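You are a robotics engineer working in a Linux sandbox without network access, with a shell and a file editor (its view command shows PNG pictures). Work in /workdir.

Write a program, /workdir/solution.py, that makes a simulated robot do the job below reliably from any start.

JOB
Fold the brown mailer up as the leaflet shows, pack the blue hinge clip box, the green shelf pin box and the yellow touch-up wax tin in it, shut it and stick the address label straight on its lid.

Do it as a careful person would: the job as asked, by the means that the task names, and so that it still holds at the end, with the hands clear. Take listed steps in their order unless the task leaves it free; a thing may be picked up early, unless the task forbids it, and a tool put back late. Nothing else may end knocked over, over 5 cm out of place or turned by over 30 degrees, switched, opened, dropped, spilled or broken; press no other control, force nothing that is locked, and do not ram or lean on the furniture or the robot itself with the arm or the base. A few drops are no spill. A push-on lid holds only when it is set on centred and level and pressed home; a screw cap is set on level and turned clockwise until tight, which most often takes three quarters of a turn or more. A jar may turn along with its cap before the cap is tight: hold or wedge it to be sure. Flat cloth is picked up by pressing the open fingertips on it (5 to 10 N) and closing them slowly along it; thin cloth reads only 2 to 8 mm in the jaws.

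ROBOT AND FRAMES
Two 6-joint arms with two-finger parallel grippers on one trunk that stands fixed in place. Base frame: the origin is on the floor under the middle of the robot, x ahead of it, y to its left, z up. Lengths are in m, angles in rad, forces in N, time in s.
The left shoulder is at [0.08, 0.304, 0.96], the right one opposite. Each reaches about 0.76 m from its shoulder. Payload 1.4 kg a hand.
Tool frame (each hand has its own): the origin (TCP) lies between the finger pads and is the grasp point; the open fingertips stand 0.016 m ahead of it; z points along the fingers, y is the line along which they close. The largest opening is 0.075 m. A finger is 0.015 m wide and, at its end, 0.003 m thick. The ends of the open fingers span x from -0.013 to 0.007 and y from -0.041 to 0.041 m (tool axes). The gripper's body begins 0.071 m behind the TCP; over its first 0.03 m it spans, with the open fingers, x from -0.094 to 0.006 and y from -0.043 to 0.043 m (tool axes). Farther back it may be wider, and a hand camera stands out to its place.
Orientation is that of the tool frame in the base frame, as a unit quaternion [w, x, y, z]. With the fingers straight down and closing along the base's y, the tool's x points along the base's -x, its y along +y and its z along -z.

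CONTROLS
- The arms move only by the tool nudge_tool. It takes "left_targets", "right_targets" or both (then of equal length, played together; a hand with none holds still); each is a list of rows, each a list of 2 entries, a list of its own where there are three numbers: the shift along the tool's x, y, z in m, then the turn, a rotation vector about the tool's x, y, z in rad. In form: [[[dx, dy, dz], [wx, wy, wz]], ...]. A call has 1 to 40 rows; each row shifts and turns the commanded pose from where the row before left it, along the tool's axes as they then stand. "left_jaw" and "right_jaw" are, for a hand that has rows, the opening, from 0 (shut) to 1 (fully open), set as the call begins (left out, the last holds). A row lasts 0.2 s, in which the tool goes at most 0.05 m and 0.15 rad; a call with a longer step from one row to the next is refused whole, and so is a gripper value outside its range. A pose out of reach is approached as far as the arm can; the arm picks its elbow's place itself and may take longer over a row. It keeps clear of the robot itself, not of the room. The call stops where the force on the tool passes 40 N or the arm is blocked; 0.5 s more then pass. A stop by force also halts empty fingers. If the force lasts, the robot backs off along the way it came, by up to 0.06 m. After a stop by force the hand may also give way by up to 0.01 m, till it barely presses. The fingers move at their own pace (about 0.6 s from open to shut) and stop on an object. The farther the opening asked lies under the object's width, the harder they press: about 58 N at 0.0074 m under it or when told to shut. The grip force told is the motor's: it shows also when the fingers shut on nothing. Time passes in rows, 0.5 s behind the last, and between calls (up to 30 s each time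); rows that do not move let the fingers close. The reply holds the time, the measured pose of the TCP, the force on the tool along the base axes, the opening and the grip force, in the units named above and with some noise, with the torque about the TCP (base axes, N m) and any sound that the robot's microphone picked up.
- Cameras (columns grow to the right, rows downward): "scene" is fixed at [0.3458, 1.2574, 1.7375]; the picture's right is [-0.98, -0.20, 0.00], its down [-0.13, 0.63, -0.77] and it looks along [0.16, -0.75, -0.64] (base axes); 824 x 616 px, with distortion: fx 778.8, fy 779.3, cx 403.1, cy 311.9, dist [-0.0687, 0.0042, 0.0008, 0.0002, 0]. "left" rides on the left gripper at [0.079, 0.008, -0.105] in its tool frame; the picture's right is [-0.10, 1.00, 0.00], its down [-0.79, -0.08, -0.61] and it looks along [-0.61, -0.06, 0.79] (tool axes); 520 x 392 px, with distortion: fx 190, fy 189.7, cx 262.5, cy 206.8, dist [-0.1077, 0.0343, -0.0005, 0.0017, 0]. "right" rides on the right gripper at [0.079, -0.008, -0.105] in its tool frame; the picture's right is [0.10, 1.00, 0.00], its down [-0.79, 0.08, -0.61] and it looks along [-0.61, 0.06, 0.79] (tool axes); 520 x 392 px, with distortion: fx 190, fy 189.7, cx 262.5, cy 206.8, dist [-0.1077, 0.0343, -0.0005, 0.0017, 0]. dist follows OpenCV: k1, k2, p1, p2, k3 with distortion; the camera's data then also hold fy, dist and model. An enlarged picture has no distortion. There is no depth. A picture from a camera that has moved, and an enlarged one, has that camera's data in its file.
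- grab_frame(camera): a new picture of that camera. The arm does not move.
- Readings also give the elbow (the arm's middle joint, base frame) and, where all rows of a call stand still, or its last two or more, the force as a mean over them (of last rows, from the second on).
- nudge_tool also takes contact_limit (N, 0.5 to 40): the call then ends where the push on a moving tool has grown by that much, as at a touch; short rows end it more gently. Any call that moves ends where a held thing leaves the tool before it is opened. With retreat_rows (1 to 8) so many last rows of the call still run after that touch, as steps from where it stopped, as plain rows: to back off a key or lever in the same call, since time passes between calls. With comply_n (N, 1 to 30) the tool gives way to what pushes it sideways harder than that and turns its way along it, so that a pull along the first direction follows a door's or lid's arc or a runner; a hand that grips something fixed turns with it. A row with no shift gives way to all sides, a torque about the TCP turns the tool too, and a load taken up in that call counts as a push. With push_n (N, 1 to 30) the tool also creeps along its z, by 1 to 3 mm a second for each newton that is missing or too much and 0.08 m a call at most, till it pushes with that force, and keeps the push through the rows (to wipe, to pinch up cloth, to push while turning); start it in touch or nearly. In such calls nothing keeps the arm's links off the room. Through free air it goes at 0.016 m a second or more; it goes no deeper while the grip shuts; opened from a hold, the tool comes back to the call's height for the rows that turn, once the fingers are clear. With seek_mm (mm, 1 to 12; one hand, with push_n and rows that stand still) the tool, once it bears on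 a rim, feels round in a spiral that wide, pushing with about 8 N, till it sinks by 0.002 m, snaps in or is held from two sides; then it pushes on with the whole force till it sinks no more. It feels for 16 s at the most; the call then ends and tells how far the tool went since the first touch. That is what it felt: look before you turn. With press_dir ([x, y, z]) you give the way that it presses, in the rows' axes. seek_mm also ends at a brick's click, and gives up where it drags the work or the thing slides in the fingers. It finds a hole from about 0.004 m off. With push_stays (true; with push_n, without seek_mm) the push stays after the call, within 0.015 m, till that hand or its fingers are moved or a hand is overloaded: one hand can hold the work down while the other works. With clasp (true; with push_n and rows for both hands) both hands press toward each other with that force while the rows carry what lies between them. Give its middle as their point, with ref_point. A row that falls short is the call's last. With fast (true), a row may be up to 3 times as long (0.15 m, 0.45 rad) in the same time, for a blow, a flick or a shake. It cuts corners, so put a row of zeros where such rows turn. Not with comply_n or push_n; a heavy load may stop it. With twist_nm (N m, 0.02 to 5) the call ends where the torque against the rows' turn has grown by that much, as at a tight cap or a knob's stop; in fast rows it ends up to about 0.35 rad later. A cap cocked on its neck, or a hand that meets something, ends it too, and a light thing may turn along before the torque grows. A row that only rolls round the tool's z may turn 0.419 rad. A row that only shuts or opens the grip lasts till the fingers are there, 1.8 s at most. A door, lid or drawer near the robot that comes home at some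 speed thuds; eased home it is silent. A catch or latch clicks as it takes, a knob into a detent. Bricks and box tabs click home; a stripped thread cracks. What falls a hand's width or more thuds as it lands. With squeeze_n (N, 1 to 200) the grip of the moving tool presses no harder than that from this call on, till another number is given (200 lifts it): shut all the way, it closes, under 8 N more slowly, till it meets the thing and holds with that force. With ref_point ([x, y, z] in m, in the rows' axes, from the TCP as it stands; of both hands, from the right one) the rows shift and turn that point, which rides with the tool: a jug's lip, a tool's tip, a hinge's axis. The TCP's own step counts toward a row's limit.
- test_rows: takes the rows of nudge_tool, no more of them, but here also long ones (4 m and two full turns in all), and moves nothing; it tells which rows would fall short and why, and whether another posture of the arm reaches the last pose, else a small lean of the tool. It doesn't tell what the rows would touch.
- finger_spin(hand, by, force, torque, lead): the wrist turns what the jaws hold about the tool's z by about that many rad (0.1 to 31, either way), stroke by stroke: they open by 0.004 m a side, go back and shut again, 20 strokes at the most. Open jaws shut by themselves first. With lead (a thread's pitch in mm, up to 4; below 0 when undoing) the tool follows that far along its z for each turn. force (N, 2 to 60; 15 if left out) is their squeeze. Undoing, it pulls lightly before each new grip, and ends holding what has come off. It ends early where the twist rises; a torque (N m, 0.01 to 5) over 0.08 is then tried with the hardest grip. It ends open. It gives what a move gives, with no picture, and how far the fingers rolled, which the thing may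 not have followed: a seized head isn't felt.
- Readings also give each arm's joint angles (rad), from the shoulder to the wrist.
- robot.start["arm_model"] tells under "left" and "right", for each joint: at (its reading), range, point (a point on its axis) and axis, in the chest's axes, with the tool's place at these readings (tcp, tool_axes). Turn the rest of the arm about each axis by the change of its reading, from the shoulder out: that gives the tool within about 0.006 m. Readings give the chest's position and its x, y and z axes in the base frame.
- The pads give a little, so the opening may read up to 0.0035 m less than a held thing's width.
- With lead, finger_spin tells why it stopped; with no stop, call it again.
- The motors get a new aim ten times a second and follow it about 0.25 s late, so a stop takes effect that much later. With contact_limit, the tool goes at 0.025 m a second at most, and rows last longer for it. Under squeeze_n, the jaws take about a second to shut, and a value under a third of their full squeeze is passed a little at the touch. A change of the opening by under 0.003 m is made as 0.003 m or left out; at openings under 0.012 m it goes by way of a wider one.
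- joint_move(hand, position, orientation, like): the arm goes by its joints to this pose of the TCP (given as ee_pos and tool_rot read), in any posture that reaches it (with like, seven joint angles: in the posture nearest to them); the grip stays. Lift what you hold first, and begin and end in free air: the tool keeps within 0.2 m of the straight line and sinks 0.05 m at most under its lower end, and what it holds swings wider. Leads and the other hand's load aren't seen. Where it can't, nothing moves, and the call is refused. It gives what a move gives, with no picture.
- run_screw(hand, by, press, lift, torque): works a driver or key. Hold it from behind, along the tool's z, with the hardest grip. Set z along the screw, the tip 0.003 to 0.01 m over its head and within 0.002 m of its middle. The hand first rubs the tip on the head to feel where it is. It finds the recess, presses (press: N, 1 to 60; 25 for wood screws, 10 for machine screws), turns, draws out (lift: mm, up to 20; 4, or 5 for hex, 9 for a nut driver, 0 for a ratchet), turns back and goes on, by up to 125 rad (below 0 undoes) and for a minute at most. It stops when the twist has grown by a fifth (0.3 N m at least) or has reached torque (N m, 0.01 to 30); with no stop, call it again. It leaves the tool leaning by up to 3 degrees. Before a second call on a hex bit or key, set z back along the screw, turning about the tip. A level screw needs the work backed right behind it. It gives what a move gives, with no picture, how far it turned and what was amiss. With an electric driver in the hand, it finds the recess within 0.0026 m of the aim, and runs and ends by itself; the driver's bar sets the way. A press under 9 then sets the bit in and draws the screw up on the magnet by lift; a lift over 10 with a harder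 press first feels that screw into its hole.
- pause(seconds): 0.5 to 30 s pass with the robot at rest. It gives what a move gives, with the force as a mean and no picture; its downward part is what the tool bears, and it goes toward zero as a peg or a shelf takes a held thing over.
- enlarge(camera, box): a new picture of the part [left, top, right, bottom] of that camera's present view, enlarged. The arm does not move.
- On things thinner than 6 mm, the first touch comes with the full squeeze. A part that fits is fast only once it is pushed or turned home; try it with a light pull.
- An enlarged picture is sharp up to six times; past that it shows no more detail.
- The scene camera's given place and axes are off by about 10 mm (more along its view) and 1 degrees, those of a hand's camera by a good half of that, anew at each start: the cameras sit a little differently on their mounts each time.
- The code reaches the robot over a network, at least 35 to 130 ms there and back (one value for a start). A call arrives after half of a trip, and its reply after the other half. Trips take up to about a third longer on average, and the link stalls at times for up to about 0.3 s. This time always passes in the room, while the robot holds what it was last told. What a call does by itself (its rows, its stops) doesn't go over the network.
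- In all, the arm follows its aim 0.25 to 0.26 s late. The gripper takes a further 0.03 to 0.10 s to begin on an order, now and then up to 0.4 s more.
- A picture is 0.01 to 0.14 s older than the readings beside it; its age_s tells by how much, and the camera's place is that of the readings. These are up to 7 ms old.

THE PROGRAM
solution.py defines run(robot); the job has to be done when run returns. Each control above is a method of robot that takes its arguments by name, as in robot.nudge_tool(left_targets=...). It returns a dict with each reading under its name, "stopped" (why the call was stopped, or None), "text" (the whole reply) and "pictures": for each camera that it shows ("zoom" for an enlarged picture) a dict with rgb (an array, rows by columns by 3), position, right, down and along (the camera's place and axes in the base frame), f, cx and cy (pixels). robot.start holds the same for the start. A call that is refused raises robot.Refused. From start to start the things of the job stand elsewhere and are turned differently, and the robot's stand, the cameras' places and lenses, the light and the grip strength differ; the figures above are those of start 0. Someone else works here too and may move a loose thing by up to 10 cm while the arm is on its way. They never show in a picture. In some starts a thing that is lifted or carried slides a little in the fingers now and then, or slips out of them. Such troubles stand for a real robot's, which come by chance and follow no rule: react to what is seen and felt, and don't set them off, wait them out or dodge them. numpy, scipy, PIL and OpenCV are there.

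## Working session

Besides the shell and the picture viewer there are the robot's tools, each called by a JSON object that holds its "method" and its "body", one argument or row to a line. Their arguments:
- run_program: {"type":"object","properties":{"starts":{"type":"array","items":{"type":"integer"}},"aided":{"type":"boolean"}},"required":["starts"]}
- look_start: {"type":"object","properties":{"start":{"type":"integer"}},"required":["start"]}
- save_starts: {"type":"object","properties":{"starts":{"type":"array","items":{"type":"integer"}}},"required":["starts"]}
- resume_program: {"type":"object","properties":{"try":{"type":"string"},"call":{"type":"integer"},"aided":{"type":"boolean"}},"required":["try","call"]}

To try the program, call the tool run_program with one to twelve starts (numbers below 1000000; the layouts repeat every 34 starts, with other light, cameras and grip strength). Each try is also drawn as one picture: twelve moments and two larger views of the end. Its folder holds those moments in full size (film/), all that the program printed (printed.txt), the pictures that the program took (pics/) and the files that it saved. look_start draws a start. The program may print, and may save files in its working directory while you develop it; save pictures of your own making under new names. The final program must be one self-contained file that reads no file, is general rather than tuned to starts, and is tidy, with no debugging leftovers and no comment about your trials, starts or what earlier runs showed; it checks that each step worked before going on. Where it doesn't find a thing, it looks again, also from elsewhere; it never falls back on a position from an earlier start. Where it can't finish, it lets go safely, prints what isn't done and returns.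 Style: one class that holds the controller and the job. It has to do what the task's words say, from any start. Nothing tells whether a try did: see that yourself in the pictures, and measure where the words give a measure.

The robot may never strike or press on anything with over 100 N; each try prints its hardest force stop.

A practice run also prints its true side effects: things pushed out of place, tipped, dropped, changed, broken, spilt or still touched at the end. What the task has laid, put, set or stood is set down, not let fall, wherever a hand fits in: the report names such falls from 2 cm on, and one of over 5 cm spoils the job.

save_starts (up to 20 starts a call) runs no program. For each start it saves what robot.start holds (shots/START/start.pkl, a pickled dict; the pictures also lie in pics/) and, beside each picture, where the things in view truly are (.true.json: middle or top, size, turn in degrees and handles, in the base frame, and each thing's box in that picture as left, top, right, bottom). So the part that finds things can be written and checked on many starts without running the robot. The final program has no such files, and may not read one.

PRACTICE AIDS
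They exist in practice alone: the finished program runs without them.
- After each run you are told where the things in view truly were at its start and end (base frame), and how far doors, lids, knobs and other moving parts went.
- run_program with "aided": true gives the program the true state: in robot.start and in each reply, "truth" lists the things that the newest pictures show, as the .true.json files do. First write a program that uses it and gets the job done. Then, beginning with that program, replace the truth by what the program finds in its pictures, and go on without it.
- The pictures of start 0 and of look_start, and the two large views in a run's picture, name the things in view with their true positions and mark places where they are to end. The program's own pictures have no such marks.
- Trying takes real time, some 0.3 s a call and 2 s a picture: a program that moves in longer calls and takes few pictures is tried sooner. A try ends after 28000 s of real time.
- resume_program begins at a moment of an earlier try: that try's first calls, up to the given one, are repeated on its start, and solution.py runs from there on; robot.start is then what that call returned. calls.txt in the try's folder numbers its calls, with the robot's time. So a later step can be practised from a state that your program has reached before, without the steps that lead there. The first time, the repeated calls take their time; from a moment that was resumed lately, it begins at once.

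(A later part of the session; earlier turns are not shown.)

{"method": "run_program", "body": {
  "starts": [1,2,3,9,12,17,19,30],
  "aided": true
}}

```text
start 1: the program ran to its end; ended at 1071 s after 603 calls; force stops 5, the hardest at 55 N; side effects: sp box left side is still touched; sp box left inner is still touched; sp box left dust is still touched; picture: runs/079_start1/film.png
truly, at the start (base frame, m): brown mailer middle [0.353, 0.119, 0.741], turned -93.0 degrees; blue hinge clip box middle [0.417, 0.512, 0.749], turned -102.0 degrees; brown mailer inside top [0.357, 0.118, 0.743], turned -93.0 degrees; green shelf pin box middle [0.34, 0.408, 0.748], turned 164.0 degrees; yellow touch-up wax tin middle [0.479, 0.364, 0.748], turned 93.0 degrees; address label middle [0.341, -0.273, 0.815], turned -97.0 degrees; brown mailer right front ear middle [0.263, 0.004, 0.741], turned to -0.0 degrees (shut 90.0, open 0.0); brown mailer right outer wall middle [0.346, -0.009, 0.741], turned to -0.0 degrees (shut 90.0, open 0.0); brown mailer right wall top middle [0.344, -0.042, 0.741], turned to 0.0 degrees (shut 90.0, open 0.0); brown mailer right inner wall middle [0.342, -0.074, 0.741], turned to 0.0 degrees (shut 90.0, open 0.0); brown mailer left inner wall middle [0.365, 0.311, 0.741], turned to 0.0 degrees (shut 90.0, open 0.0); brown mailer left front ear middle [0.277, 0.243, 0.741], turned to -0.0 degrees (shut 90.0, open 0.0); brown mailer front wall middle [0.269, 0.124, 0.741], turned to 0.0 degrees (shut 90.0, open 0.0); brown mailer left wall top middle [0.363, 0.279, 0.741], turned to 0.0 degrees (shut 90.0, open 0.0); brown mailer left outer wall middle [0.361, 0.246, 0.741], turned to -0.0 degrees (shut 90.0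, open 0.0); brown mailer right back ear middle [0.43, -0.005, 0.741], turned to 0.0 degrees (shut 90.0, open 0.0)
truly, at the end (base frame, m): brown mailer middle [0.431, 0.027, 0.748], turned -72.0 degrees; blue hinge clip box middle [0.445, -0.01, 0.759], turned -164.0 degrees; brown mailer inside top [0.434, 0.028, 0.75], turned -72.0 degrees; green shelf pin box middle [0.45, 0.061, 0.761], turned 109.0 degrees; yellow touch-up wax tin middle [0.392, 0.046, 0.754], turned 101.0 degrees; address label middle [0.341, -0.273, 0.815], turned -97.0 degrees; brown mailer left front ear middle [0.369, 0.107, 0.772], turned to 89.5 degrees (shut 90.0, open 0.0); brown mailer left outer wall middle [0.398, 0.12, 0.777], turned to 89.9 degrees (shut 90.0, open 0.0); brown mailer left inner wall middle [0.4, 0.114, 0.777], turned to 85.9 degrees (shut 90.0, open 0.0); brown mailer left wall top middle [0.396, 0.115, 0.806], turned to 94.6 degrees (shut 90.0, open 0.0); brown mailer left back ear middle [0.429, 0.126, 0.78], turned to 89.5 degrees (shut 90.0, open 0.0); brown mailer front wall middle [0.375, 0.009, 0.771], turned to 89.7 degrees (shut 90.0, open 0.0); brown mailer left lid wing middle [0.43, 0.119, 0.867], turned to 88.1 degrees (shut 90.0, open 0.0); brown mailer back wall middle [0.481, 0.043, 0.784], turned to 88.4 degrees (shut 90.0, open 0.0); brown mailer lid middle [0.477, 0.042, 0.867], turned to -4.0 degrees (shut 90.0, open 0.0); brown mailer right lid wing middle [0.483, -0.047, 0.867], turned to 93.1 degrees (shut 90.0, open 0.0)
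truly, parts that move: brown mailer right front ear turns from 90 (shut) to 0 (open) degrees: -0 at the start, -32.5 to 172 on the way, 89.5 at the end; brown mailer right outer wall turns from 90 (shut) to 0 (open) degrees: -0 at the start, -0 to 92.7 on the way, 89.5 at the end; brown mailer right wall top turns from 90 (shut) to 0 (open) degrees: 0 at the start, 0 to 90.3 on the way, 88.8 at the end; brown mailer right inner wall turns from 90 (shut) to 0 (open) degrees: 0 at the start, 0 to 117.8 on the way, 90.5 at the end; brown mailer left inner wall turns from 90 (shut) to 0 (open) degrees: 0 at the start, -0.1 to 110.4 on the way, 85.9 at the end; brown mailer left front ear turns from 90 (shut) to 0 (open) degrees: -0 at the start, -32.9 to 172 on the way, 89.5 at the end; brown mailer front wall turns from 90 (shut) to 0 (open) degrees: 0 at the start, 0 to 147.9 on the way, 89.7 at the end; brown mailer left wall top turns from 90 (shut) to 0 (open) degrees: 0 at the start, 0 to 97.4 on the way, 94.6 at the end
FAIL 603 Unfinished('the tuck flap does not stay in')

start 2: the program ran to its end; ended at 999 s after 577 calls; force stops 4, the hardest at 50 N; side effects: sp box left side is still touched; sp box left inner is still touched; sp box front is still touched; picture: runs/079_start2/film.png
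truly, at the start (base frame, m): brown mailer middle [0.44, 0.025, 0.741], turned -105.0 degrees; blue hinge clip box middle [0.376, 0.5, 0.749], turned -57.0 degrees; brown mailer inside top [0.444, 0.024, 0.743], turned -105.0 degrees; green shelf pin box middle [0.312, 0.257, 0.748], turned 71.0 degrees; yellow touch-up wax tin middle [0.381, 0.376, 0.748], turned -171.0 degrees; address label middle [0.475, -0.23, 0.815], turned -59.0 degrees; brown mailer left front ear middle [0.391, 0.162, 0.741], turned to -0.0 degrees (shut 90.0, open 0.0); brown mailer left wall top middle [0.482, 0.18, 0.741], turned to 0.0 degrees (shut 90.0, open 0.0); brown mailer left inner wall middle [0.491, 0.211, 0.741], turned to 0.0 degrees (shut 90.0, open 0.0); brown mailer left outer wall middle [0.474, 0.148, 0.741], turned to -0.0 degrees (shut 90.0, open 0.0); brown mailer front wall middle [0.358, 0.047, 0.741], turned to 0.0 degrees (shut 90.0, open 0.0); brown mailer right inner wall middle [0.39, -0.162, 0.741], turned to 0.0 degrees (shut 90.0, open 0.0); label feeder middle [0.512, -0.208, 0.777], turned -59.0 degrees; brown mailer left back ear middle [0.552, 0.118, 0.741], turned to 0.0 degrees (shut 90.0, open 0.0); brown mailer right wall top middle [0.398, -0.131, 0.741], turned to 0.0 degrees (shut 90.0, open 0.0); brown mailer right front ear middle [0.328, -0.069, 0.741], turned to -0.0 degrees (shut 90.0, open 0.0)
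truly, at the end (base frame, m): brown mailer middle [0.258, 0.156, 0.919], turned -97.0 degrees; blue hinge clip box middle [0.265, 0.118, 0.93], turned 167.0 degrees; address label middle [0.475, -0.23, 0.815], turned -59.0 degrees; brown mailer left front ear middle [0.254, 0.257, 0.947], turned to 89.5 degrees (shut 90.0, open 0.0); brown mailer left outer wall middle [0.283, 0.255, 0.935], turned to 89.6 degrees (shut 90.0, open 0.0); brown mailer left inner wall middle [0.282, 0.248, 0.935], turned to 86.6 degrees (shut 90.0, open 0.0); brown mailer left wall top middle [0.295, 0.253, 0.961], turned to 93.8 degrees (shut 90.0, open 0.0); brown mailer front wall middle [0.22, 0.167, 0.969], turned to 88.8 degrees (shut 90.0, open 0.0); brown mailer left lid wing middle [0.353, 0.243, 0.996], turned to 86.7 degrees (shut 90.0, open 0.0); brown mailer back wall middle [0.321, 0.149, 0.923], turned to 89.2 degrees (shut 90.0, open 0.0); brown mailer lid middle [0.36, 0.152, 0.996], turned to -3.4 degrees (shut 90.0, open 0.0); brown mailer tuck flap middle [0.368, 0.159, 1.06], turned to 75.2 degrees (shut 90.0, open 0.0); label feeder middle [0.512, -0.208, 0.777], turned -59.0 degrees; brown mailer right inner wall middle [0.26, 0.068, 0.958], turned to 99.7 degrees (shut 90.0, open 0.0); brown mailer right wall top middle [0.272, 0.066, 0.984], turned to 79.5 degrees (shut 90.0, open 0.0); brown mailer right outer wall middle [0.258, 0.061, 0.957], turned to 89.6 degrees (shut 90.0, open 0.0)
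truly, parts that move: brown mailer left front ear turns from 90 (shut) to 0 (open) degrees: -0 at the start, -34.6 to 172 on the way, 89.5 at the end; brown mailer left wall top turns from 90 (shut) to 0 (open) degrees: 0 at the start, 0 to 99.5 on the way, 93.8 at the end; brown mailer left inner wall turns from 90 (shut) to 0 (open) degrees: 0 at the start, -1.8 to 92.6 on the way, 86.6 at the end; brown mailer left outer wall turns from 90 (shut) to 0 (open) degrees: -0 at the start, -0 to 90.4 on the way, 89.6 at the end; brown mailer front wall turns from 90 (shut) to 0 (open) degrees: 0 at the start, 0 to 148.3 on the way, 88.8 at the end; brown mailer right inner wall turns from 90 (shut) to 0 (open) degrees: 0 at the start, -3 to 112.4 on the way, 99.7 at the end; brown mailer left back ear turns from 90 (shut) to 0 (open) degrees: 0 at the start, -28.1 to 172 on the way, 89.5 at the end; brown mailer right wall top turns from 90 (shut) to 0 (open) degrees: 0 at the start, -2.4 to 80.7 on the way, 79.5 at the end
FAIL 577 Unfinished('the mailer is not to be seen')

start 3: the program ran to its end; ended at 1068 s after 616 calls; force stops 2, the hardest at 57 N; side effects: none; picture: runs/079_start3/film.png
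truly, at the start (base frame, m): brown mailer middle [0.424, 0.002, 0.741], turned -120.0 degrees; blue hinge clip box middle [0.464, 0.3, 0.749], turned -30.0 degrees; brown mailer inside top [0.428, 0.0, 0.743], turned -120.0 degrees; green shelf pin box middle [0.318, 0.218, 0.748], turned -6.0 degrees; yellow touch-up wax tin middle [0.624, 0.415, 0.748], turned -108.0 degrees; address label middle [0.353, -0.305, 0.815], turned -70.0 degrees; brown mailer right outer wall middle [0.36, -0.109, 0.741], turned to -0.0 degrees (shut 90.0, open 0.0); brown mailer right front ear middle [0.292, -0.059, 0.741], turned to -0.0 degrees (shut 90.0, open 0.0); brown mailer right wall top middle [0.344, -0.137, 0.741], turned to 0.0 degrees (shut 90.0, open 0.0); brown mailer right inner wall middle [0.328, -0.165, 0.741], turned to 0.0 degrees (shut 90.0, open 0.0); brown mailer right back ear middle [0.437, -0.143, 0.741], turned to 0.0 degrees (shut 90.0, open 0.0); brown mailer front wall middle [0.351, 0.045, 0.741], turned to 0.0 degrees (shut 90.0, open 0.0); label feeder middle [0.393, -0.29, 0.777], turned -70.0 degrees; brown mailer back wall middle [0.498, -0.04, 0.741], turned to -0.0 degrees (shut 90.0, open 0.0); brown mailer left front ear middle [0.411, 0.148, 0.741], turned to -0.0 degrees (shut 90.0, open 0.0); brown mailer right lid wing middle [0.517, -0.176, 0.741], turned to 0.0 degrees (shut 90.0, open 0.0)
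truly, at the end (base frame, m): address label middle [0.414, -0.027, 0.8], turned -85.0 degrees; label feeder middle [0.393, -0.29, 0.777], turned -70.0 degrees; brown mailer right wall top middle [0.425, -0.103, 0.801], turned to 84.1 degrees (shut 90.0, open 0.0); brown mailer left wall top middle [0.407, 0.086, 0.8], turned to 93.7 degrees (shut 90.0, open 0.0); brown mailer right outer wall middle [0.425, -0.107, 0.771], turned to 89.6 degrees (shut 90.0, open 0.0); brown mailer right lid wing middle [0.424, -0.094, 0.777], turned to 92.2 degrees (shut 90.0, open 0.0); brown mailer right inner wall middle [0.424, -0.1, 0.772], turned to 95.1 degrees (shut 90.0, open 0.0); brown mailer left outer wall middle [0.407, 0.09, 0.771], turned to 89.5 degrees (shut 90.0, open 0.0); brown mailer left lid wing middle [0.409, 0.079, 0.777], turned to 89.0 degrees (shut 90.0, open 0.0); brown mailer left inner wall middle [0.408, 0.083, 0.771], turned to 85.6 degrees (shut 90.0, open 0.0); brown mailer lid middle [0.416, -0.008, 0.798], turned to 91.2 degrees (shut 90.0, open 0.0); brown mailer front wall middle [0.36, -0.013, 0.771], turned to 89.2 degrees (shut 90.0, open 0.0); brown mailer tuck flap middle [0.363, -0.013, 0.77], turned to 88.3 degrees (shut 90.0, open 0.0); brown mailer back wall middle [0.471, -0.004, 0.771], turned to 91.2 degrees (shut 90.0, open 0.0); leaflet middle [0.787, 0.364, 0.873], turned -94.0 degrees
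truly, parts that move: brown mailer right outer wall turns from 90 (shut) to 0 (open) degrees: -0 at the start, -0 to 92.1 on the way, 89.6 at the end; brown mailer right front ear turns from 90 (shut) to 0 (open) degrees: -0 at the start, -28.5 to 172 on the way, 89.5 at the end; brown mailer right wall top turns from 90 (shut) to 0 (open) degrees: 0 at the start, 0 to 85.6 on the way, 84.1 at the end; brown mailer right inner wall turns from 90 (shut) to 0 (open) degrees: 0 at the start, 0 to 112.2 on the way, 95.1 at the end; brown mailer right back ear turns from 90 (shut) to 0 (open) degrees: 0 at the start, -13.6 to 172 on the way, 89.5 at the end; brown mailer front wall turns from 90 (shut) to 0 (open) degrees: 0 at the start, 0 to 147 on the way, 89.2 at the end; brown mailer back wall turns from 90 (shut) to 0 (open) degrees: -0 at the start, -0 to 146.9 on the way, 91.2 at the end; brown mailer left front ear turns from 90 (shut) to 0 (open) degrees: -0 at the start, -28.9 to 172 on the way, 89.5 at the end
ok 616

start 9: the program ran to its end; ended at 79 s after 61 calls; force stops 0; side effects: none; picture: runs/079_start9/film.png
truly, at the start (base frame, m): brown mailer middle [0.447, 0.055, 0.741], turned 44.0 degrees; blue hinge clip box middle [0.353, 0.416, 0.749], turned -25.0 degrees; brown mailer inside top [0.445, 0.057, 0.743], turned 44.0 degrees; green shelf pin box middle [0.508, 0.307, 0.748], turned -73.0 degrees; yellow touch-up wax tin middle [0.391, 0.588, 0.748], turned -90.0 degrees; address label middle [0.508, -0.137, 0.815], turned -121.0 degrees; brown mailer tuck flap middle [0.274, 0.232, 0.741], turned to -0.0 degrees (shut 90.0, open 0.0); brown mailer lid middle [0.33, 0.175, 0.741], turned to -0.0 degrees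 (shut 90.0, open 0.0); brown mailer right lid wing middle [0.407, 0.251, 0.741], turned to 0.0 degrees (shut 90.0, open 0.0); brown mailer left lid wing middle [0.252, 0.1, 0.741], turned to 0.0 degrees (shut 90.0, open 0.0); brown mailer back wall middle [0.388, 0.115, 0.741], turned to -0.0 degrees (shut 90.0, open 0.0); brown mailer right back ear middle [0.474, 0.198, 0.741], turned to 0.0 degrees (shut 90.0, open 0.0); brown mailer left back ear middle [0.304, 0.031, 0.741], turned to 0.0 degrees (shut 90.0, open 0.0); brown mailer left inner wall middle [0.309, -0.08, 0.741], turned to 0.0 degrees (shut 90.0, open 0.0); label feeder middle [0.545, -0.159, 0.777], turned -121.0 degrees; brown mailer left front ear middle [0.42, -0.089, 0.741], turned to -0.0 degrees (shut 90.0, open 0.0)
truly, at the end (base frame, m): brown mailer middle [0.447, 0.055, 0.741], turned 44.0 degrees; blue hinge clip box middle [0.492, 0.536, 0.749], turned 29.0 degrees; brown mailer inside top [0.445, 0.057, 0.743], turned 44.0 degrees; green shelf pin box middle [0.593, 0.422, 0.748], turned -77.0 degrees; yellow touch-up wax tin middle [0.391, 0.588, 0.748], turned -90.0 degrees; address label middle [0.508, -0.137, 0.815], turned -121.0 degrees; brown mailer back wall middle [0.388, 0.115, 0.741], turned to -0.0 degrees (shut 90.0, open 0.0); brown mailer front wall middle [0.507, -0.006, 0.741], turned to 0.0 degrees (shut 90.0, open 0.0); brown mailer left outer wall middle [0.356, -0.035, 0.741], turned to -0.0 degrees (shut 90.0, open 0.0); brown mailer left back ear middle [0.304, 0.031, 0.741], turned to 0.0 degrees (shut 90.0, open 0.0); brown mailer right outer wall middle [0.539, 0.144, 0.741], turned to -0.0 degrees (shut 90.0, open 0.0); brown mailer right back ear middle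 [0.474, 0.198, 0.741], turned to 0.0 degrees (shut 90.0, open 0.0); brown mailer lid middle [0.33, 0.175, 0.741], turned to -0.0 degrees (shut 90.0, open 0.0); brown mailer right front ear middle [0.591, 0.078, 0.741], turned to -0.0 degrees (shut 90.0, open 0.0); brown mailer left wall top middle [0.332, -0.058, 0.741], turned to 0.0 degrees (shut 90.0, open 0.0); brown mailer left front ear middle [0.42, -0.089, 0.741], turned to -0.0 degrees (shut 90.0, open 0.0)
truly, parts that move: brown mailer tuck flap turns from 90 (shut) to 0 (open) degrees: -0 at the start, -0 to -0 on the way, -0 at the end; brown mailer lid turns from 90 (shut) to 0 (open) degrees: -0 at the start, -0 to -0 on the way, -0 at the end; brown mailer right lid wing turns from 90 (shut) to 0 (open) degrees: 0 at the start, 0 to 0 on the way, 0 at the end; brown mailer left lid wing turns from 90 (shut) to 0 (open) degrees: 0 at the start, 0 to 0 on the way, 0 at the end; brown mailer back wall turns from 90 (shut) to 0 (open) degrees: -0 at the start, -0 to -0 on the way, -0 at the end; brown mailer right back ear turns from 90 (shut) to 0 (open) degrees: 0 at the start, 0 to 0 on the way, 0 at the end; brown mailer left back ear turns from 90 (shut) to 0 (open) degrees: 0 at the start, 0 to 0 on the way, 0 at the end; brown mailer left inner wall turns from 90 (shut) to 0 (open) degrees: 0 at the start, 0 to 0 on the way, 0 at the end
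FAIL 60 Refused('it found no way there; nothing moved')

start 12: the program ran to its end; ended at 1110 s after 611 calls; force stops 3, the hardest at 49 N; side effects: sp box left side is still touched; sp box left inner is still touched; sp box front is still touched; picture: runs/079_start12/film.png
truly, at the start (base frame, m): brown mailer middle [0.423, 0.019, 0.741], turned -101.0 degrees; blue hinge clip box middle [0.485, 0.284, 0.749], turned 0.0 degrees; brown mailer inside top [0.427, 0.019, 0.743], turned -101.0 degrees; green shelf pin box middle [0.593, 0.292, 0.748], turned -86.0 degrees; yellow touch-up wax tin middle [0.307, 0.27, 0.748], turned 59.0 degrees; address label middle [0.356, -0.33, 0.815], turned -72.0 degrees; brown mailer right front ear middle [0.319, -0.083, 0.741], turned to -0.0 degrees (shut 90.0, open 0.0); brown mailer left front ear middle [0.363, 0.152, 0.741], turned to -0.0 degrees (shut 90.0, open 0.0); brown mailer front wall middle [0.34, 0.035, 0.741], turned to 0.0 degrees (shut 90.0, open 0.0); brown mailer right outer wall middle [0.4, -0.106, 0.741], turned to -0.0 degrees (shut 90.0, open 0.0); brown mailer right wall top middle [0.394, -0.139, 0.741], turned to 0.0 degrees (shut 90.0, open 0.0); brown mailer left inner wall middle [0.459, 0.209, 0.741], turned to 0.0 degrees (shut 90.0, open 0.0); brown mailer left wall top middle [0.453, 0.178, 0.741], turned to 0.0 degrees (shut 90.0, open 0.0); brown mailer right inner wall middle [0.388, -0.17, 0.741], turned to 0.0 degrees (shut 90.0, open 0.0); brown mailer left outer wall middle [0.447, 0.145, 0.741], turned to -0.0 degrees (shut 90.0, open 0.0); brown mailer right back ear middle [0.484, -0.113, 0.741], turned to 0.0 degrees (shut 90.0, open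 0.0)
truly, at the end (base frame, m): brown mailer middle [0.272, 0.117, 0.916], turned -97.0 degrees; blue hinge clip box middle [0.279, 0.079, 0.926], turned -14.0 degrees; address label middle [0.356, -0.33, 0.815], turned -72.0 degrees; brown mailer left front ear middle [0.269, 0.217, 0.944], turned to 89.5 degrees (shut 90.0, open 0.0); brown mailer left inner wall middle [0.298, 0.209, 0.932], turned to 98.3 degrees (shut 90.0, open 0.0); brown mailer left outer wall middle [0.298, 0.216, 0.93], turned to 89.6 degrees (shut 90.0, open 0.0); brown mailer left wall top middle [0.311, 0.214, 0.957], turned to 82.1 degrees (shut 90.0, open 0.0); brown mailer front wall middle [0.237, 0.128, 0.967], turned to 88.6 degrees (shut 90.0, open 0.0); brown mailer left lid wing middle [0.369, 0.204, 0.989], turned to 87.2 degrees (shut 90.0, open 0.0); brown mailer back wall middle [0.335, 0.11, 0.916], turned to 89.0 degrees (shut 90.0, open 0.0); brown mailer lid middle [0.376, 0.113, 0.989], turned to -1.0 degrees (shut 90.0, open 0.0); brown mailer tuck flap middle [0.392, 0.12, 1.058], turned to 55.5 degrees (shut 90.0, open 0.0); brown mailer right inner wall middle [0.276, 0.028, 0.953], turned to 91.2 degrees (shut 90.0, open 0.0); brown mailer right wall top middle [0.289, 0.026, 0.979], turned to 88.1 degrees (shut 90.0, open 0.0); label feeder middle [0.397, -0.317, 0.777], turned -72.0 degrees; brown mailer right outer wall middle [0.275, 0.021, 0.954], turned to 89.5 degrees (shut 90.0, open 0.0)
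truly, parts that move: brown mailer right front ear turns from 90 (shut) to 0 (open) degrees: -0 at the start, -27 to 172 on the way, 89.5 at the end; brown mailer left front ear turns from 90 (shut) to 0 (open) degrees: -0 at the start, -27.4 to 172 on the way, 89.5 at the end; brown mailer front wall turns from 90 (shut) to 0 (open) degrees: 0 at the start, 0 to 146 on the way, 88.6 at the end; brown mailer right outer wall turns from 90 (shut) to 0 (open) degrees: -0 at the start, -0 to 92.3 on the way, 89.5 at the end; brown mailer right wall top turns from 90 (shut) to 0 (open) degrees: 0 at the start, 0 to 89.5 on the way, 88.1 at the end; brown mailer left inner wall turns from 90 (shut) to 0 (open) degrees: 0 at the start, 0 to 111.2 on the way, 98.3 at the end; brown mailer left wall top turns from 90 (shut) to 0 (open) degrees: 0 at the start, 0 to 94.4 on the way, 82.1 at the end; brown mailer right inner wall turns from 90 (shut) to 0 (open) degrees: 0 at the start, 0 to 112.6 on the way, 91.2 at the end
FAIL 611 Unfinished('the mailer is not to be seen')

start 17: the program ran to its end; ended at 1037 s after 601 calls; force stops 2, the hardest at 48 N; side effects: sp box flap is still touched; sp box left side is still touched; sp box left inner is still touched; sp box front is still touched; sp box left dust is still touched; picture: runs/079_start17/film.png
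truly, at the start (base frame, m): brown mailer middle [0.371, 0.103, 0.741], turned -131.0 degrees; blue hinge clip box middle [0.251, 0.304, 0.749], turned -79.0 degrees; brown mailer inside top [0.374, 0.1, 0.743], turned -131.0 degrees; green shelf pin box middle [0.292, 0.486, 0.748], turned 118.0 degrees; yellow touch-up wax tin middle [0.494, 0.362, 0.748], turned -60.0 degrees; address label middle [0.33, -0.253, 0.815], turned -93.0 degrees; brown mailer right wall top middle [0.266, -0.019, 0.741], turned to 0.0 degrees (shut 90.0, open 0.0); brown mailer right outer wall middle [0.287, 0.006, 0.741], turned to -0.0 degrees (shut 90.0, open 0.0); brown mailer right inner wall middle [0.245, -0.044, 0.741], turned to 0.0 degrees (shut 90.0, open 0.0); brown mailer right front ear middle [0.23, 0.067, 0.741], turned to -0.0 degrees (shut 90.0, open 0.0); brown mailer right back ear middle [0.356, -0.042, 0.741], turned to 0.0 degrees (shut 90.0, open 0.0); brown mailer left front ear middle [0.385, 0.248, 0.741], turned to -0.0 degrees (shut 90.0, open 0.0); brown mailer front wall middle [0.307, 0.158, 0.741], turned to 0.0 degrees (shut 90.0, open 0.0); brown mailer back wall middle [0.435, 0.047, 0.741], turned to -0.0 degrees (shut 90.0, open 0.0); brown mailer right lid wing middle [0.428, -0.09, 0.741], turned to 0.0 degrees (shut 90.0, open 0.0); brown mailer lid middle [0.499, -0.007, 0.741], turned to -0.0 degrees (shut 90.0, open 0.0)
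truly, at the end (base frame, m): brown mailer middle [0.439, 0.045, 0.743], turned -71.0 degrees; blue hinge clip box middle [0.452, 0.006, 0.753], turned 14.0 degrees; brown mailer inside top [0.443, 0.046, 0.744], turned -71.0 degrees; green shelf pin box middle [0.457, 0.08, 0.753], turned 109.0 degrees; yellow touch-up wax tin middle [0.413, 0.066, 0.752], turned -49.0 degrees; address label middle [0.33, -0.253, 0.815], turned -93.0 degrees; brown mailer left front ear middle [0.378, 0.125, 0.77], turned to 89.5 degrees (shut 90.0, open 0.0); brown mailer left inner wall middle [0.409, 0.132, 0.773], turned to 92.4 degrees (shut 90.0, open 0.0); brown mailer left outer wall middle [0.407, 0.138, 0.772], turned to 89.6 degrees (shut 90.0, open 0.0); brown mailer left wall top middle [0.407, 0.135, 0.802], turned to 88.1 degrees (shut 90.0, open 0.0); brown mailer tuck flap middle [0.475, 0.057, 0.929], turned to 44.7 degrees (shut 90.0, open 0.0); brown mailer left back ear middle [0.438, 0.145, 0.772], turned to 89.5 degrees (shut 90.0, open 0.0); brown mailer right lid wing middle [0.499, -0.025, 0.857], turned to 93.6 degrees (shut 90.0, open 0.0); brown mailer front wall middle [0.386, 0.027, 0.771], turned to 89.6 degrees (shut 90.0, open 0.0); brown mailer left lid wing middle [0.443, 0.138, 0.857], turned to 92.1 degrees (shut 90.0, open 0.0); brown mailer lid middle [0.492, 0.063, 0.857], turned to 0.2 degrees (shut 90.0, open 0.0)
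truly, parts that move: brown mailer right wall top turns from 90 (shut) to 0 (open) degrees: 0 at the start, 0 to 81.6 on the way, 80.2 at the end; brown mailer right outer wall turns from 90 (shut) to 0 (open) degrees: -0 at the start, -0 to 90.9 on the way, 89.6 at the end; brown mailer right inner wall turns from 90 (shut) to 0 (open) degrees: 0 at the start, -0.1 to 111.6 on the way, 99 at the end; brown mailer right front ear turns from 90 (shut) to 0 (open) degrees: -0 at the start, -38.9 to 172 on the way, 89.5 at the end; brown mailer right back ear turns from 90 (shut) to 0 (open) degrees: 0 at the start, -16.1 to 172 on the way, 89.5 at the end; brown mailer left front ear turns from 90 (shut) to 0 (open) degrees: -0 at the start, -39 to 172 on the way, 89.5 at the end; brown mailer front wall turns from 90 (shut) to 0 (open) degrees: 0 at the start, 0 to 149.4 on the way, 89.6 at the end; brown mailer back wall turns from 90 (shut) to 0 (open) degrees: -0 at the start, -0 to 148 on the way, 89.2 at the end
FAIL 600 Refused('it found no way there; nothing moved')

start 19: the program ran to its end; ended at 1221 s after 678 calls; force stops 1, the hardest at 40 N; side effects: none; picture: runs/079_start19/film.png
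truly, at the start (base frame, m): brown mailer middle [0.402, 0.119, 0.741], turned -117.0 degrees; blue hinge clip box middle [0.386, 0.524, 0.749], turned 51.0 degrees; brown mailer inside top [0.405, 0.117, 0.743], turned -117.0 degrees; green shelf pin box middle [0.397, 0.388, 0.748], turned 127.0 degrees; yellow touch-up wax tin middle [0.554, 0.484, 0.748], turned 42.0 degrees; address label middle [0.332, -0.193, 0.815], turned -128.0 degrees; brown mailer right front ear middle [0.273, 0.051, 0.741], turned to -0.0 degrees (shut 90.0, open 0.0); brown mailer right wall top middle [0.328, -0.024, 0.741], turned to 0.0 degrees (shut 90.0, open 0.0); brown mailer right outer wall middle [0.343, 0.005, 0.741], turned to -0.0 degrees (shut 90.0, open 0.0); brown mailer right inner wall middle [0.313, -0.053, 0.741], turned to 0.0 degrees (shut 90.0, open 0.0); brown mailer front wall middle [0.326, 0.158, 0.741], turned to 0.0 degrees (shut 90.0, open 0.0); brown mailer right back ear middle [0.421, -0.025, 0.741], turned to 0.0 degrees (shut 90.0, open 0.0); brown mailer back wall middle [0.477, 0.08, 0.741], turned to -0.0 degrees (shut 90.0, open 0.0); brown mailer left front ear middle [0.382, 0.264, 0.741], turned to -0.0 degrees (shut 90.0, open 0.0); label feeder middle [0.366, -0.219, 0.777], turned -128.0 degrees; brown mailer right lid wing middle [0.502, -0.055, 0.741], turned to 0.0 degrees (shut 90.0, open 0.0)
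truly, at the end (base frame, m): address label middle [0.463, 0.065, 0.8], turned -77.0 degrees; brown mailer lid middle [0.462, 0.086, 0.798], turned to 91.4 degrees (shut 90.0, open 0.0); brown mailer left wall top middle [0.438, 0.179, 0.801], turned to 82.4 degrees (shut 90.0, open 0.0); brown mailer back wall middle [0.515, 0.1, 0.771], turned to 91.1 degrees (shut 90.0, open 0.0); brown mailer left lid wing middle [0.441, 0.171, 0.777], turned to 89.0 degrees (shut 90.0, open 0.0); brown mailer left outer wall middle [0.438, 0.182, 0.771], turned to 89.6 degrees (shut 90.0, open 0.0); brown mailer tuck flap middle [0.411, 0.073, 0.77], turned to 88.2 degrees (shut 90.0, open 0.0); brown mailer front wall middle [0.408, 0.072, 0.771], turned to 89.3 degrees (shut 90.0, open 0.0); brown mailer right wall top middle [0.486, -0.006, 0.801], turned to 74.9 degrees (shut 90.0, open 0.0); brown mailer right lid wing middle [0.484, 0.003, 0.777], turned to 91.4 degrees (shut 90.0, open 0.0); brown mailer right inner wall middle [0.485, -0.002, 0.773], turned to 104.1 degrees (shut 90.0, open 0.0); brown mailer right outer wall middle [0.487, -0.009, 0.771], turned to 89.7 degrees (shut 90.0, open 0.0); label feeder middle [0.366, -0.219, 0.777], turned -128.0 degrees; leaflet middle [0.788, 0.426, 0.873], turned -87.0 degrees
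truly, parts that move: brown mailer right front ear turns from 90 (shut) to 0 (open) degrees: -0 at the start, -27.9 to 172 on the way, 89.5 at the end; brown mailer right wall top turns from 90 (shut) to 0 (open) degrees: 0 at the start, -0.9 to 79.1 on the way, 74.9 at the end; brown mailer right outer wall turns from 90 (shut) to 0 (open) degrees: -0 at the start, -0 to 90.9 on the way, 89.7 at the end; brown mailer right inner wall turns from 90 (shut) to 0 (open) degrees: 0 at the start, -2.5 to 124.2 on the way, 104.1 at the end; brown mailer front wall turns from 90 (shut) to 0 (open) degrees: 0 at the start, 0 to 146.6 on the way, 89.3 at the end; brown mailer right back ear turns from 90 (shut) to 0 (open) degrees: 0 at the start, -15.9 to 102.3 on the way, 89.5 at the end; brown mailer back wall turns from 90 (shut) to 0 (open) degrees: -0 at the start, -0 to 147.9 on the way, 91.1 at the end; brown mailer left front ear turns from 90 (shut) to 0 (open) degrees: -0 at the start, -27.9 to 164.4 on the way, 89.5 at the end
FAIL 677 Refused('it found no way there; nothing moved')

start 30: the program ran to its end; ended at 928 s after 504 calls; force stops 0; side effects: sp clips is still touched; picture: runs/079_start30/film.png
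truly, at the start (base frame, m): brown mailer middle [0.384, 0.005, 0.741], turned -91.0 degrees; blue hinge clip box middle [0.622, 0.304, 0.749], turned -120.0 degrees; brown mailer inside top [0.388, 0.005, 0.743], turned -91.0 degrees; green shelf pin box middle [0.424, 0.417, 0.748], turned -22.0 degrees; yellow touch-up wax tin middle [0.523, 0.319, 0.748], turned -141.0 degrees; address label middle [0.372, -0.323, 0.815], turned -106.0 degrees; label feeder middle [0.414, -0.335, 0.777], turned -106.0 degrees; brown mailer right inner wall middle [0.38, -0.188, 0.741], turned to 0.0 degrees (shut 90.0, open 0.0); brown mailer right wall top middle [0.381, -0.156, 0.741], turned to 0.0 degrees (shut 90.0, open 0.0); brown mailer right front ear middle [0.298, -0.113, 0.741], turned to -0.0 degrees (shut 90.0, open 0.0); brown mailer right outer wall middle [0.381, -0.123, 0.741], turned to -0.0 degrees (shut 90.0, open 0.0); brown mailer right back ear middle [0.465, -0.116, 0.741], turned to 0.0 degrees (shut 90.0, open 0.0); brown mailer left inner wall middle [0.387, 0.198, 0.741], turned to 0.0 degrees (shut 90.0, open 0.0); brown mailer left wall top middle [0.386, 0.166, 0.741], turned to 0.0 degrees (shut 90.0, open 0.0); brown mailer right lid wing middle [0.551, -0.107, 0.741], turned to 0.0 degrees (shut 90.0, open 0.0)
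truly, at the end (base frame, m): brown mailer middle [0.36, 0.201, 0.741], turned -72.0 degrees; blue hinge clip box middle [0.331, 0.183, 0.952], turned 159.0 degrees; brown mailer inside top [0.364, 0.202, 0.743], turned -72.0 degrees; green shelf pin box middle [0.437, 0.441, 0.748], turned -58.0 degrees; yellow touch-up wax tin middle [0.522, 0.341, 0.748], turned -138.0 degrees; address label middle [0.372, -0.323, 0.815], turned -106.0 degrees; brown mailer tuck flap middle [0.415, 0.218, 0.934], turned to -1.2 degrees (shut 90.0, open 0.0); brown mailer lid middle [0.414, 0.218, 0.854], turned to -0.6 degrees (shut 90.0, open 0.0); brown mailer right lid wing middle [0.446, 0.114, 0.855], turned to 1.1 degrees (shut 90.0, open 0.0); brown mailer left lid wing middle [0.384, 0.322, 0.855], turned to -7.5 degrees (shut 90.0, open 0.0); brown mailer right wall top middle [0.389, 0.11, 0.801], turned to 89.5 degrees (shut 90.0, open 0.0); label feeder middle [0.414, -0.335, 0.777], turned -106.0 degrees; brown mailer front wall middle [0.307, 0.184, 0.771], turned to 89.4 degrees (shut 90.0, open 0.0); brown mailer left wall top middle [0.331, 0.291, 0.801], turned to 81.6 degrees (shut 90.0, open 0.0); brown mailer back wall middle [0.413, 0.217, 0.771], turned to 89.9 degrees (shut 90.0, open 0.0); brown mailer right inner wall middle [0.388, 0.113, 0.772], turned to 89.8 degrees (shut 90.0, open 0.0)
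truly, parts that move: brown mailer right inner wall turns from 90 (shut) to 0 (open) degrees: 0 at the start, 0 to 110.5 on the way, 89.8 at the end; brown mailer right wall top turns from 90 (shut) to 0 (open) degrees: 0 at the start, -0.6 to 89.8 on the way, 89.5 at the end; brown mailer right front ear turns from 90 (shut) to 0 (open) degrees: -0 at the start, -34.5 to 172 on the way, 89.5 at the end; brown mailer right outer wall turns from 90 (shut) to 0 (open) degrees: -0 at the start, -0 to 92 on the way, 89.5 at the end; brown mailer right back ear turns from 90 (shut) to 0 (open) degrees: 0 at the start, -13.6 to 172 on the way, 89.5 at the end; brown mailer left inner wall turns from 90 (shut) to 0 (open) degrees: 0 at the start, 0 to 110.9 on the way, 97.6 at the end; brown mailer left wall top turns from 90 (shut) to 0 (open) degrees: 0 at the start, 0 to 95.1 on the way, 81.6 at the end; brown mailer right lid wing turns from 90 (shut) to 0 (open) degrees: 0 at the start, -0.5 to 1.2 on the way, 1.1 at the end
FAIL 504 Unfinished('the mailer is not to be seen')
```

```bash
cd /workdir
for s in 1 2 12 17; do echo "-- $s"; awk '/== packed/,0' runs/079_start$s/log.txt | grep -v 'Traceback\|File\|\^\|~\|settled\|dwelt' | cut -c1-190 | sed -n '1,200p' > /tmp/l$s; grep -n '!!\|REFUSED\|IK' /tmp/l$s | head -8; done; sed -n '9,34p' /tmp/l12
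```

```text
-- 1
11:   !! 516 the left forearm leant on something, up to 38 N | hardest press of base, trunk or arm so far: 36 N | stopped in row 9 (left hand): the force on the tool passed its limit at 50 N (t
12:   !! 517 the left forearm leant on something, up to 49 N | hardest press of base, trunk or arm so far: 47 N | stopped in row 3 (left hand): the arm was blocked (forearm on the other arm); t
13:   !! 518 right hand out of reach, approached as far as the arm can: row 1 (row 1: the arm would meet the other arm; short by 0.015 m and 0.122 rad) | the left forearm leant on something, up
15:   !! 519 the left forearm leant on something, up to 5 N | hardest press of base, trunk or arm so far: 47 N
16:   !! 520 right hand out of reach, approached as far as the arm can: row 1 (row 1: the arm would meet the other arm; short by 0.01 m and 0.035 rad) | the left forearm leant on something, up 
17:   !! 521 right hand out of reach, approached as far as the arm can: row 1 (row 1: the arm would meet the other arm; short by 0.013 m and 0.035 rad) | the left forearm leant on something, up
19:   !! 522 right hand out of reach, approached as far as the arm can: row 1 (row 1: the arm would meet the other arm; short by 0.009 m and 0.017 rad) | the left forearm leant on something, up
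20:   !! 523 the left forearm leant on something, up to 4 N | hardest press of base, trunk or arm so far: 47 N | stopped in row 6 (left hand): the arm was blocked (forearm on the other arm); th
-- 2
11:   !! 521 the left forearm leant on something, up to 40 N | hardest press of base, trunk or arm so far: 40 N | stopped in row 9 (left hand): the force on the tool passed its limit at 48 N (t
12:   !! 522 the left forearm leant on something, up to 48 N | hardest press of base, trunk or arm so far: 46 N | stopped in row 3 (left hand): the force on the tool passed its limit at 50 N (t
13:   !! 523 right hand out of reach, approached as far as the arm can: row 1 (row 1: the arm would meet the other arm; short by 0.015 m and 0.14 rad) | hardest press of base, trunk or arm so f
15:   !! 524 hardest press of base, trunk or arm so far: 46 N
16:   !! 525 right hand out of reach, approached as far as the arm can: row 1 (row 1: the arm would meet the other arm; short by 0.012 m and 0.052 rad) | hardest press of base, trunk or arm so 
17:   !! 526 right hand out of reach, approached as far as the arm can: row 1 (row 1: the arm would meet the other arm; short by 0.01 m and 0.052 rad) | hardest press of base, trunk or arm so f
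19:   !! 527 right hand out of reach, approached as far as the arm can: row 1 (row 1: the arm would meet the other arm; short by 0.006 m and 0.017 rad) | the left forearm leant on something, up
20:   !! 528 hardest press of base, trunk or arm so far: 46 N | stopped in row 5 (left hand): the arm was blocked (forearm on the other arm); the commanded pose is now the measured one
-- 12
13:   !! 581 the left forearm leant on something, up to 45 N | hardest press of base, trunk or arm so far: 43 N | stopped in row 9 (left hand): the force on the tool passed its limit at 48 N (t
14:   !! 582 the left forearm leant on something, up to 47 N | hardest press of base, trunk or arm so far: 47 N | stopped in row 2 (left hand): the arm was blocked (forearm on the other arm); t
15:   !! 583 right hand out of reach, approached as far as the arm can: row 1 (row 1: the arm would meet the other arm; short by 0.013 m and 0.105 rad) | hardest press of base, trunk or arm so 
17:   !! 584 hardest press of base, trunk or arm so far: 47 N
18:   !! 585 right hand out of reach, approached as far as the arm can: row 1 (row 1: the arm would meet the other arm; short by 0.014 m and 0.035 rad) | hardest press of base, trunk or arm so 
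19:   !! 586 right hand out of reach, approached as far as the arm can: row 1 (row 1: the arm would meet the other arm; short by 0.012 m and 0.035 rad) | hardest press of base, trunk or arm so 
21:   !! 587 right hand out of reach, approached as far as the arm can: row 1 (row 1: the arm would meet the other arm; short by 0.007 m and 0.017 rad) | the left forearm leant on something, up
22:   !! 588 the left forearm leant on something, up to 8 N | hardest press of base, trunk or arm so far: 47 N
-- 17
11:   !! 588 the left forearm leant on something, up to 35 N | hardest press of base, trunk or arm so far: 35 N | stopped in row 9 (left hand): the force on the tool passed its limit at 48 N (t
12:   !! 589 right hand out of reach, approached as far as the arm can: row 1 (row 1: the arm would meet the other arm; short by 0.005 m and 0.07 rad) | the left forearm leant on something, up 
13:   !! 590 right hand out of reach, approached as far as the arm can: row 1 (row 1: the arm would meet the other arm; short by 0.013 m and 0.105 rad) | the left forearm leant on something, up
15:   !! 591 the left forearm leant on something, up to 5 N | hardest press of base, trunk or arm so far: 35 N
16:   !! 592 right hand out of reach, approached as far as the arm can: row 1 (row 1: the arm would meet the other arm; short by 0.009 m and 0.07 rad) | hardest press of base, trunk or arm so f
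17:   !! 593 right hand out of reach, approached as far as the arm can: row 1 (row 1: the arm would meet the other arm; short by 0.008 m and 0.07 rad) | hardest press of base, trunk or arm so f
19:   !! 594 right hand out of reach, approached as far as the arm can: row 1 (row 1: the arm would meet the other arm; short by 0.005 m and 0.035 rad) | the left forearm leant on something, up
20:   !! 595 right hand out of reach, approached as far as the arm can: row 6 (row 6: the arm would meet the other arm; short by 0.005 m and 0.0 rad) | the left forearm leant on something, up t
565 pinched r tip[110 53 116] err[-1 -5 -4] F[0 1 0] f14 lw=88 rw=5 dbox[5 7 0]
566 turned r tip[86 33 117] err[-0 -3 -5] F[0 -1 1] f14 rw=91 dbox[5 7 0]
576 track 0.75 n244 rw:93 lid:-1 | lid=-1 rw=94 dbox[2 4 -0]
580 pinched r tip[25 56 194] err[-0 -6 -8] F[0 0 1] f13 tf=14 dbox[2 4 -0]
   !! 581 the left forearm leant on something, up to 45 N | hardest press of base, trunk or arm so far: 43 N | stopped in row 9 (left hand): the force on the tool passed its limit at 48 N (t
   !! 582 the left forearm leant on something, up to 47 N | hardest press of base, trunk or arm so far: 47 N | stopped in row 2 (left hand): the arm was blocked (forearm on the other arm); t
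   !! 583 right hand out of reach, approached as far as the arm can: row 1 (row 1: the arm would meet the other arm; short by 0.013 m and 0.105 rad) | hardest press of base, trunk or arm so 
583 turned r tip[23 26 191] err[0 0 0] F[-0 1 -0] f2 liw=97 lwt=83 lw=87 lid=-4 tf=64 dbox[-4 2 -1] tilt5
   !! 584 hardest press of base, trunk or arm so far: 47 N
   !! 585 right hand out of reach, approached as far as the arm can: row 1 (row 1: the arm would meet the other arm; short by 0.014 m and 0.035 rad) | hardest press of base, trunk or arm so 
   !! 586 right hand out of reach, approached as far as the arm can: row 1 (row 1: the arm would meet the other arm; short by 0.012 m and 0.035 rad) | hardest press of base, trunk or arm so 
586 leant r tip[23 26 191] err[0 0 0] F[-0 0 -0] f1  dbox[-4 2 -1] tilt5
   !! 587 right hand out of reach, approached as far as the arm can: row 1 (row 1: the arm would meet the other arm; short by 0.007 m and 0.017 rad) | the left forearm leant on something, up
   !! 588 the left forearm leant on something, up to 8 N | hardest press of base, trunk or arm so far: 47 N
588 opened r tip[37 -0 178] err[12 7 12] F[-1 -3 -0] f5 lid=-1 tf=72 dbox[-5 -2 -0] tilt4
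   !! 589 hardest press of base, trunk or arm so far: 47 N
589 push 90 r tip[36 -19 137] err[11 -7 -12] F[-2 4 -5] f2 tf=66 dbox[-5 -2 -0] tilt3
   !! 590 the left forearm leant on something, up to 5 N | hardest press of base, trunk or arm so far: 47 N
590 push 115 r tip[39 -33 86] err[14 -27 -48] F[-0 1 0] f3  dbox[-5 -2 -0] tilt3
   !! 591 hardest press of base, trunk or arm so far: 47 N
   !! 592 right hand out of reach, approached as far as the arm can: row 1 (row 1: the arm would meet the other arm; short by 0.011 m and 0.035 rad) | hardest press of base, trunk or arm so 
   !! 593 hardest press of base, trunk or arm so far: 47 N
   !! 594 hardest press of base, trunk or arm so far: 47 N
595 track 0.73 n186 tf:57 lid:1 |  dbox[3 7 -1] tilt3
   !! 596 hardest press of base, trunk or arm so far: 47 N
   !! 597 hardest press of base, trunk or arm so far: 47 N
```

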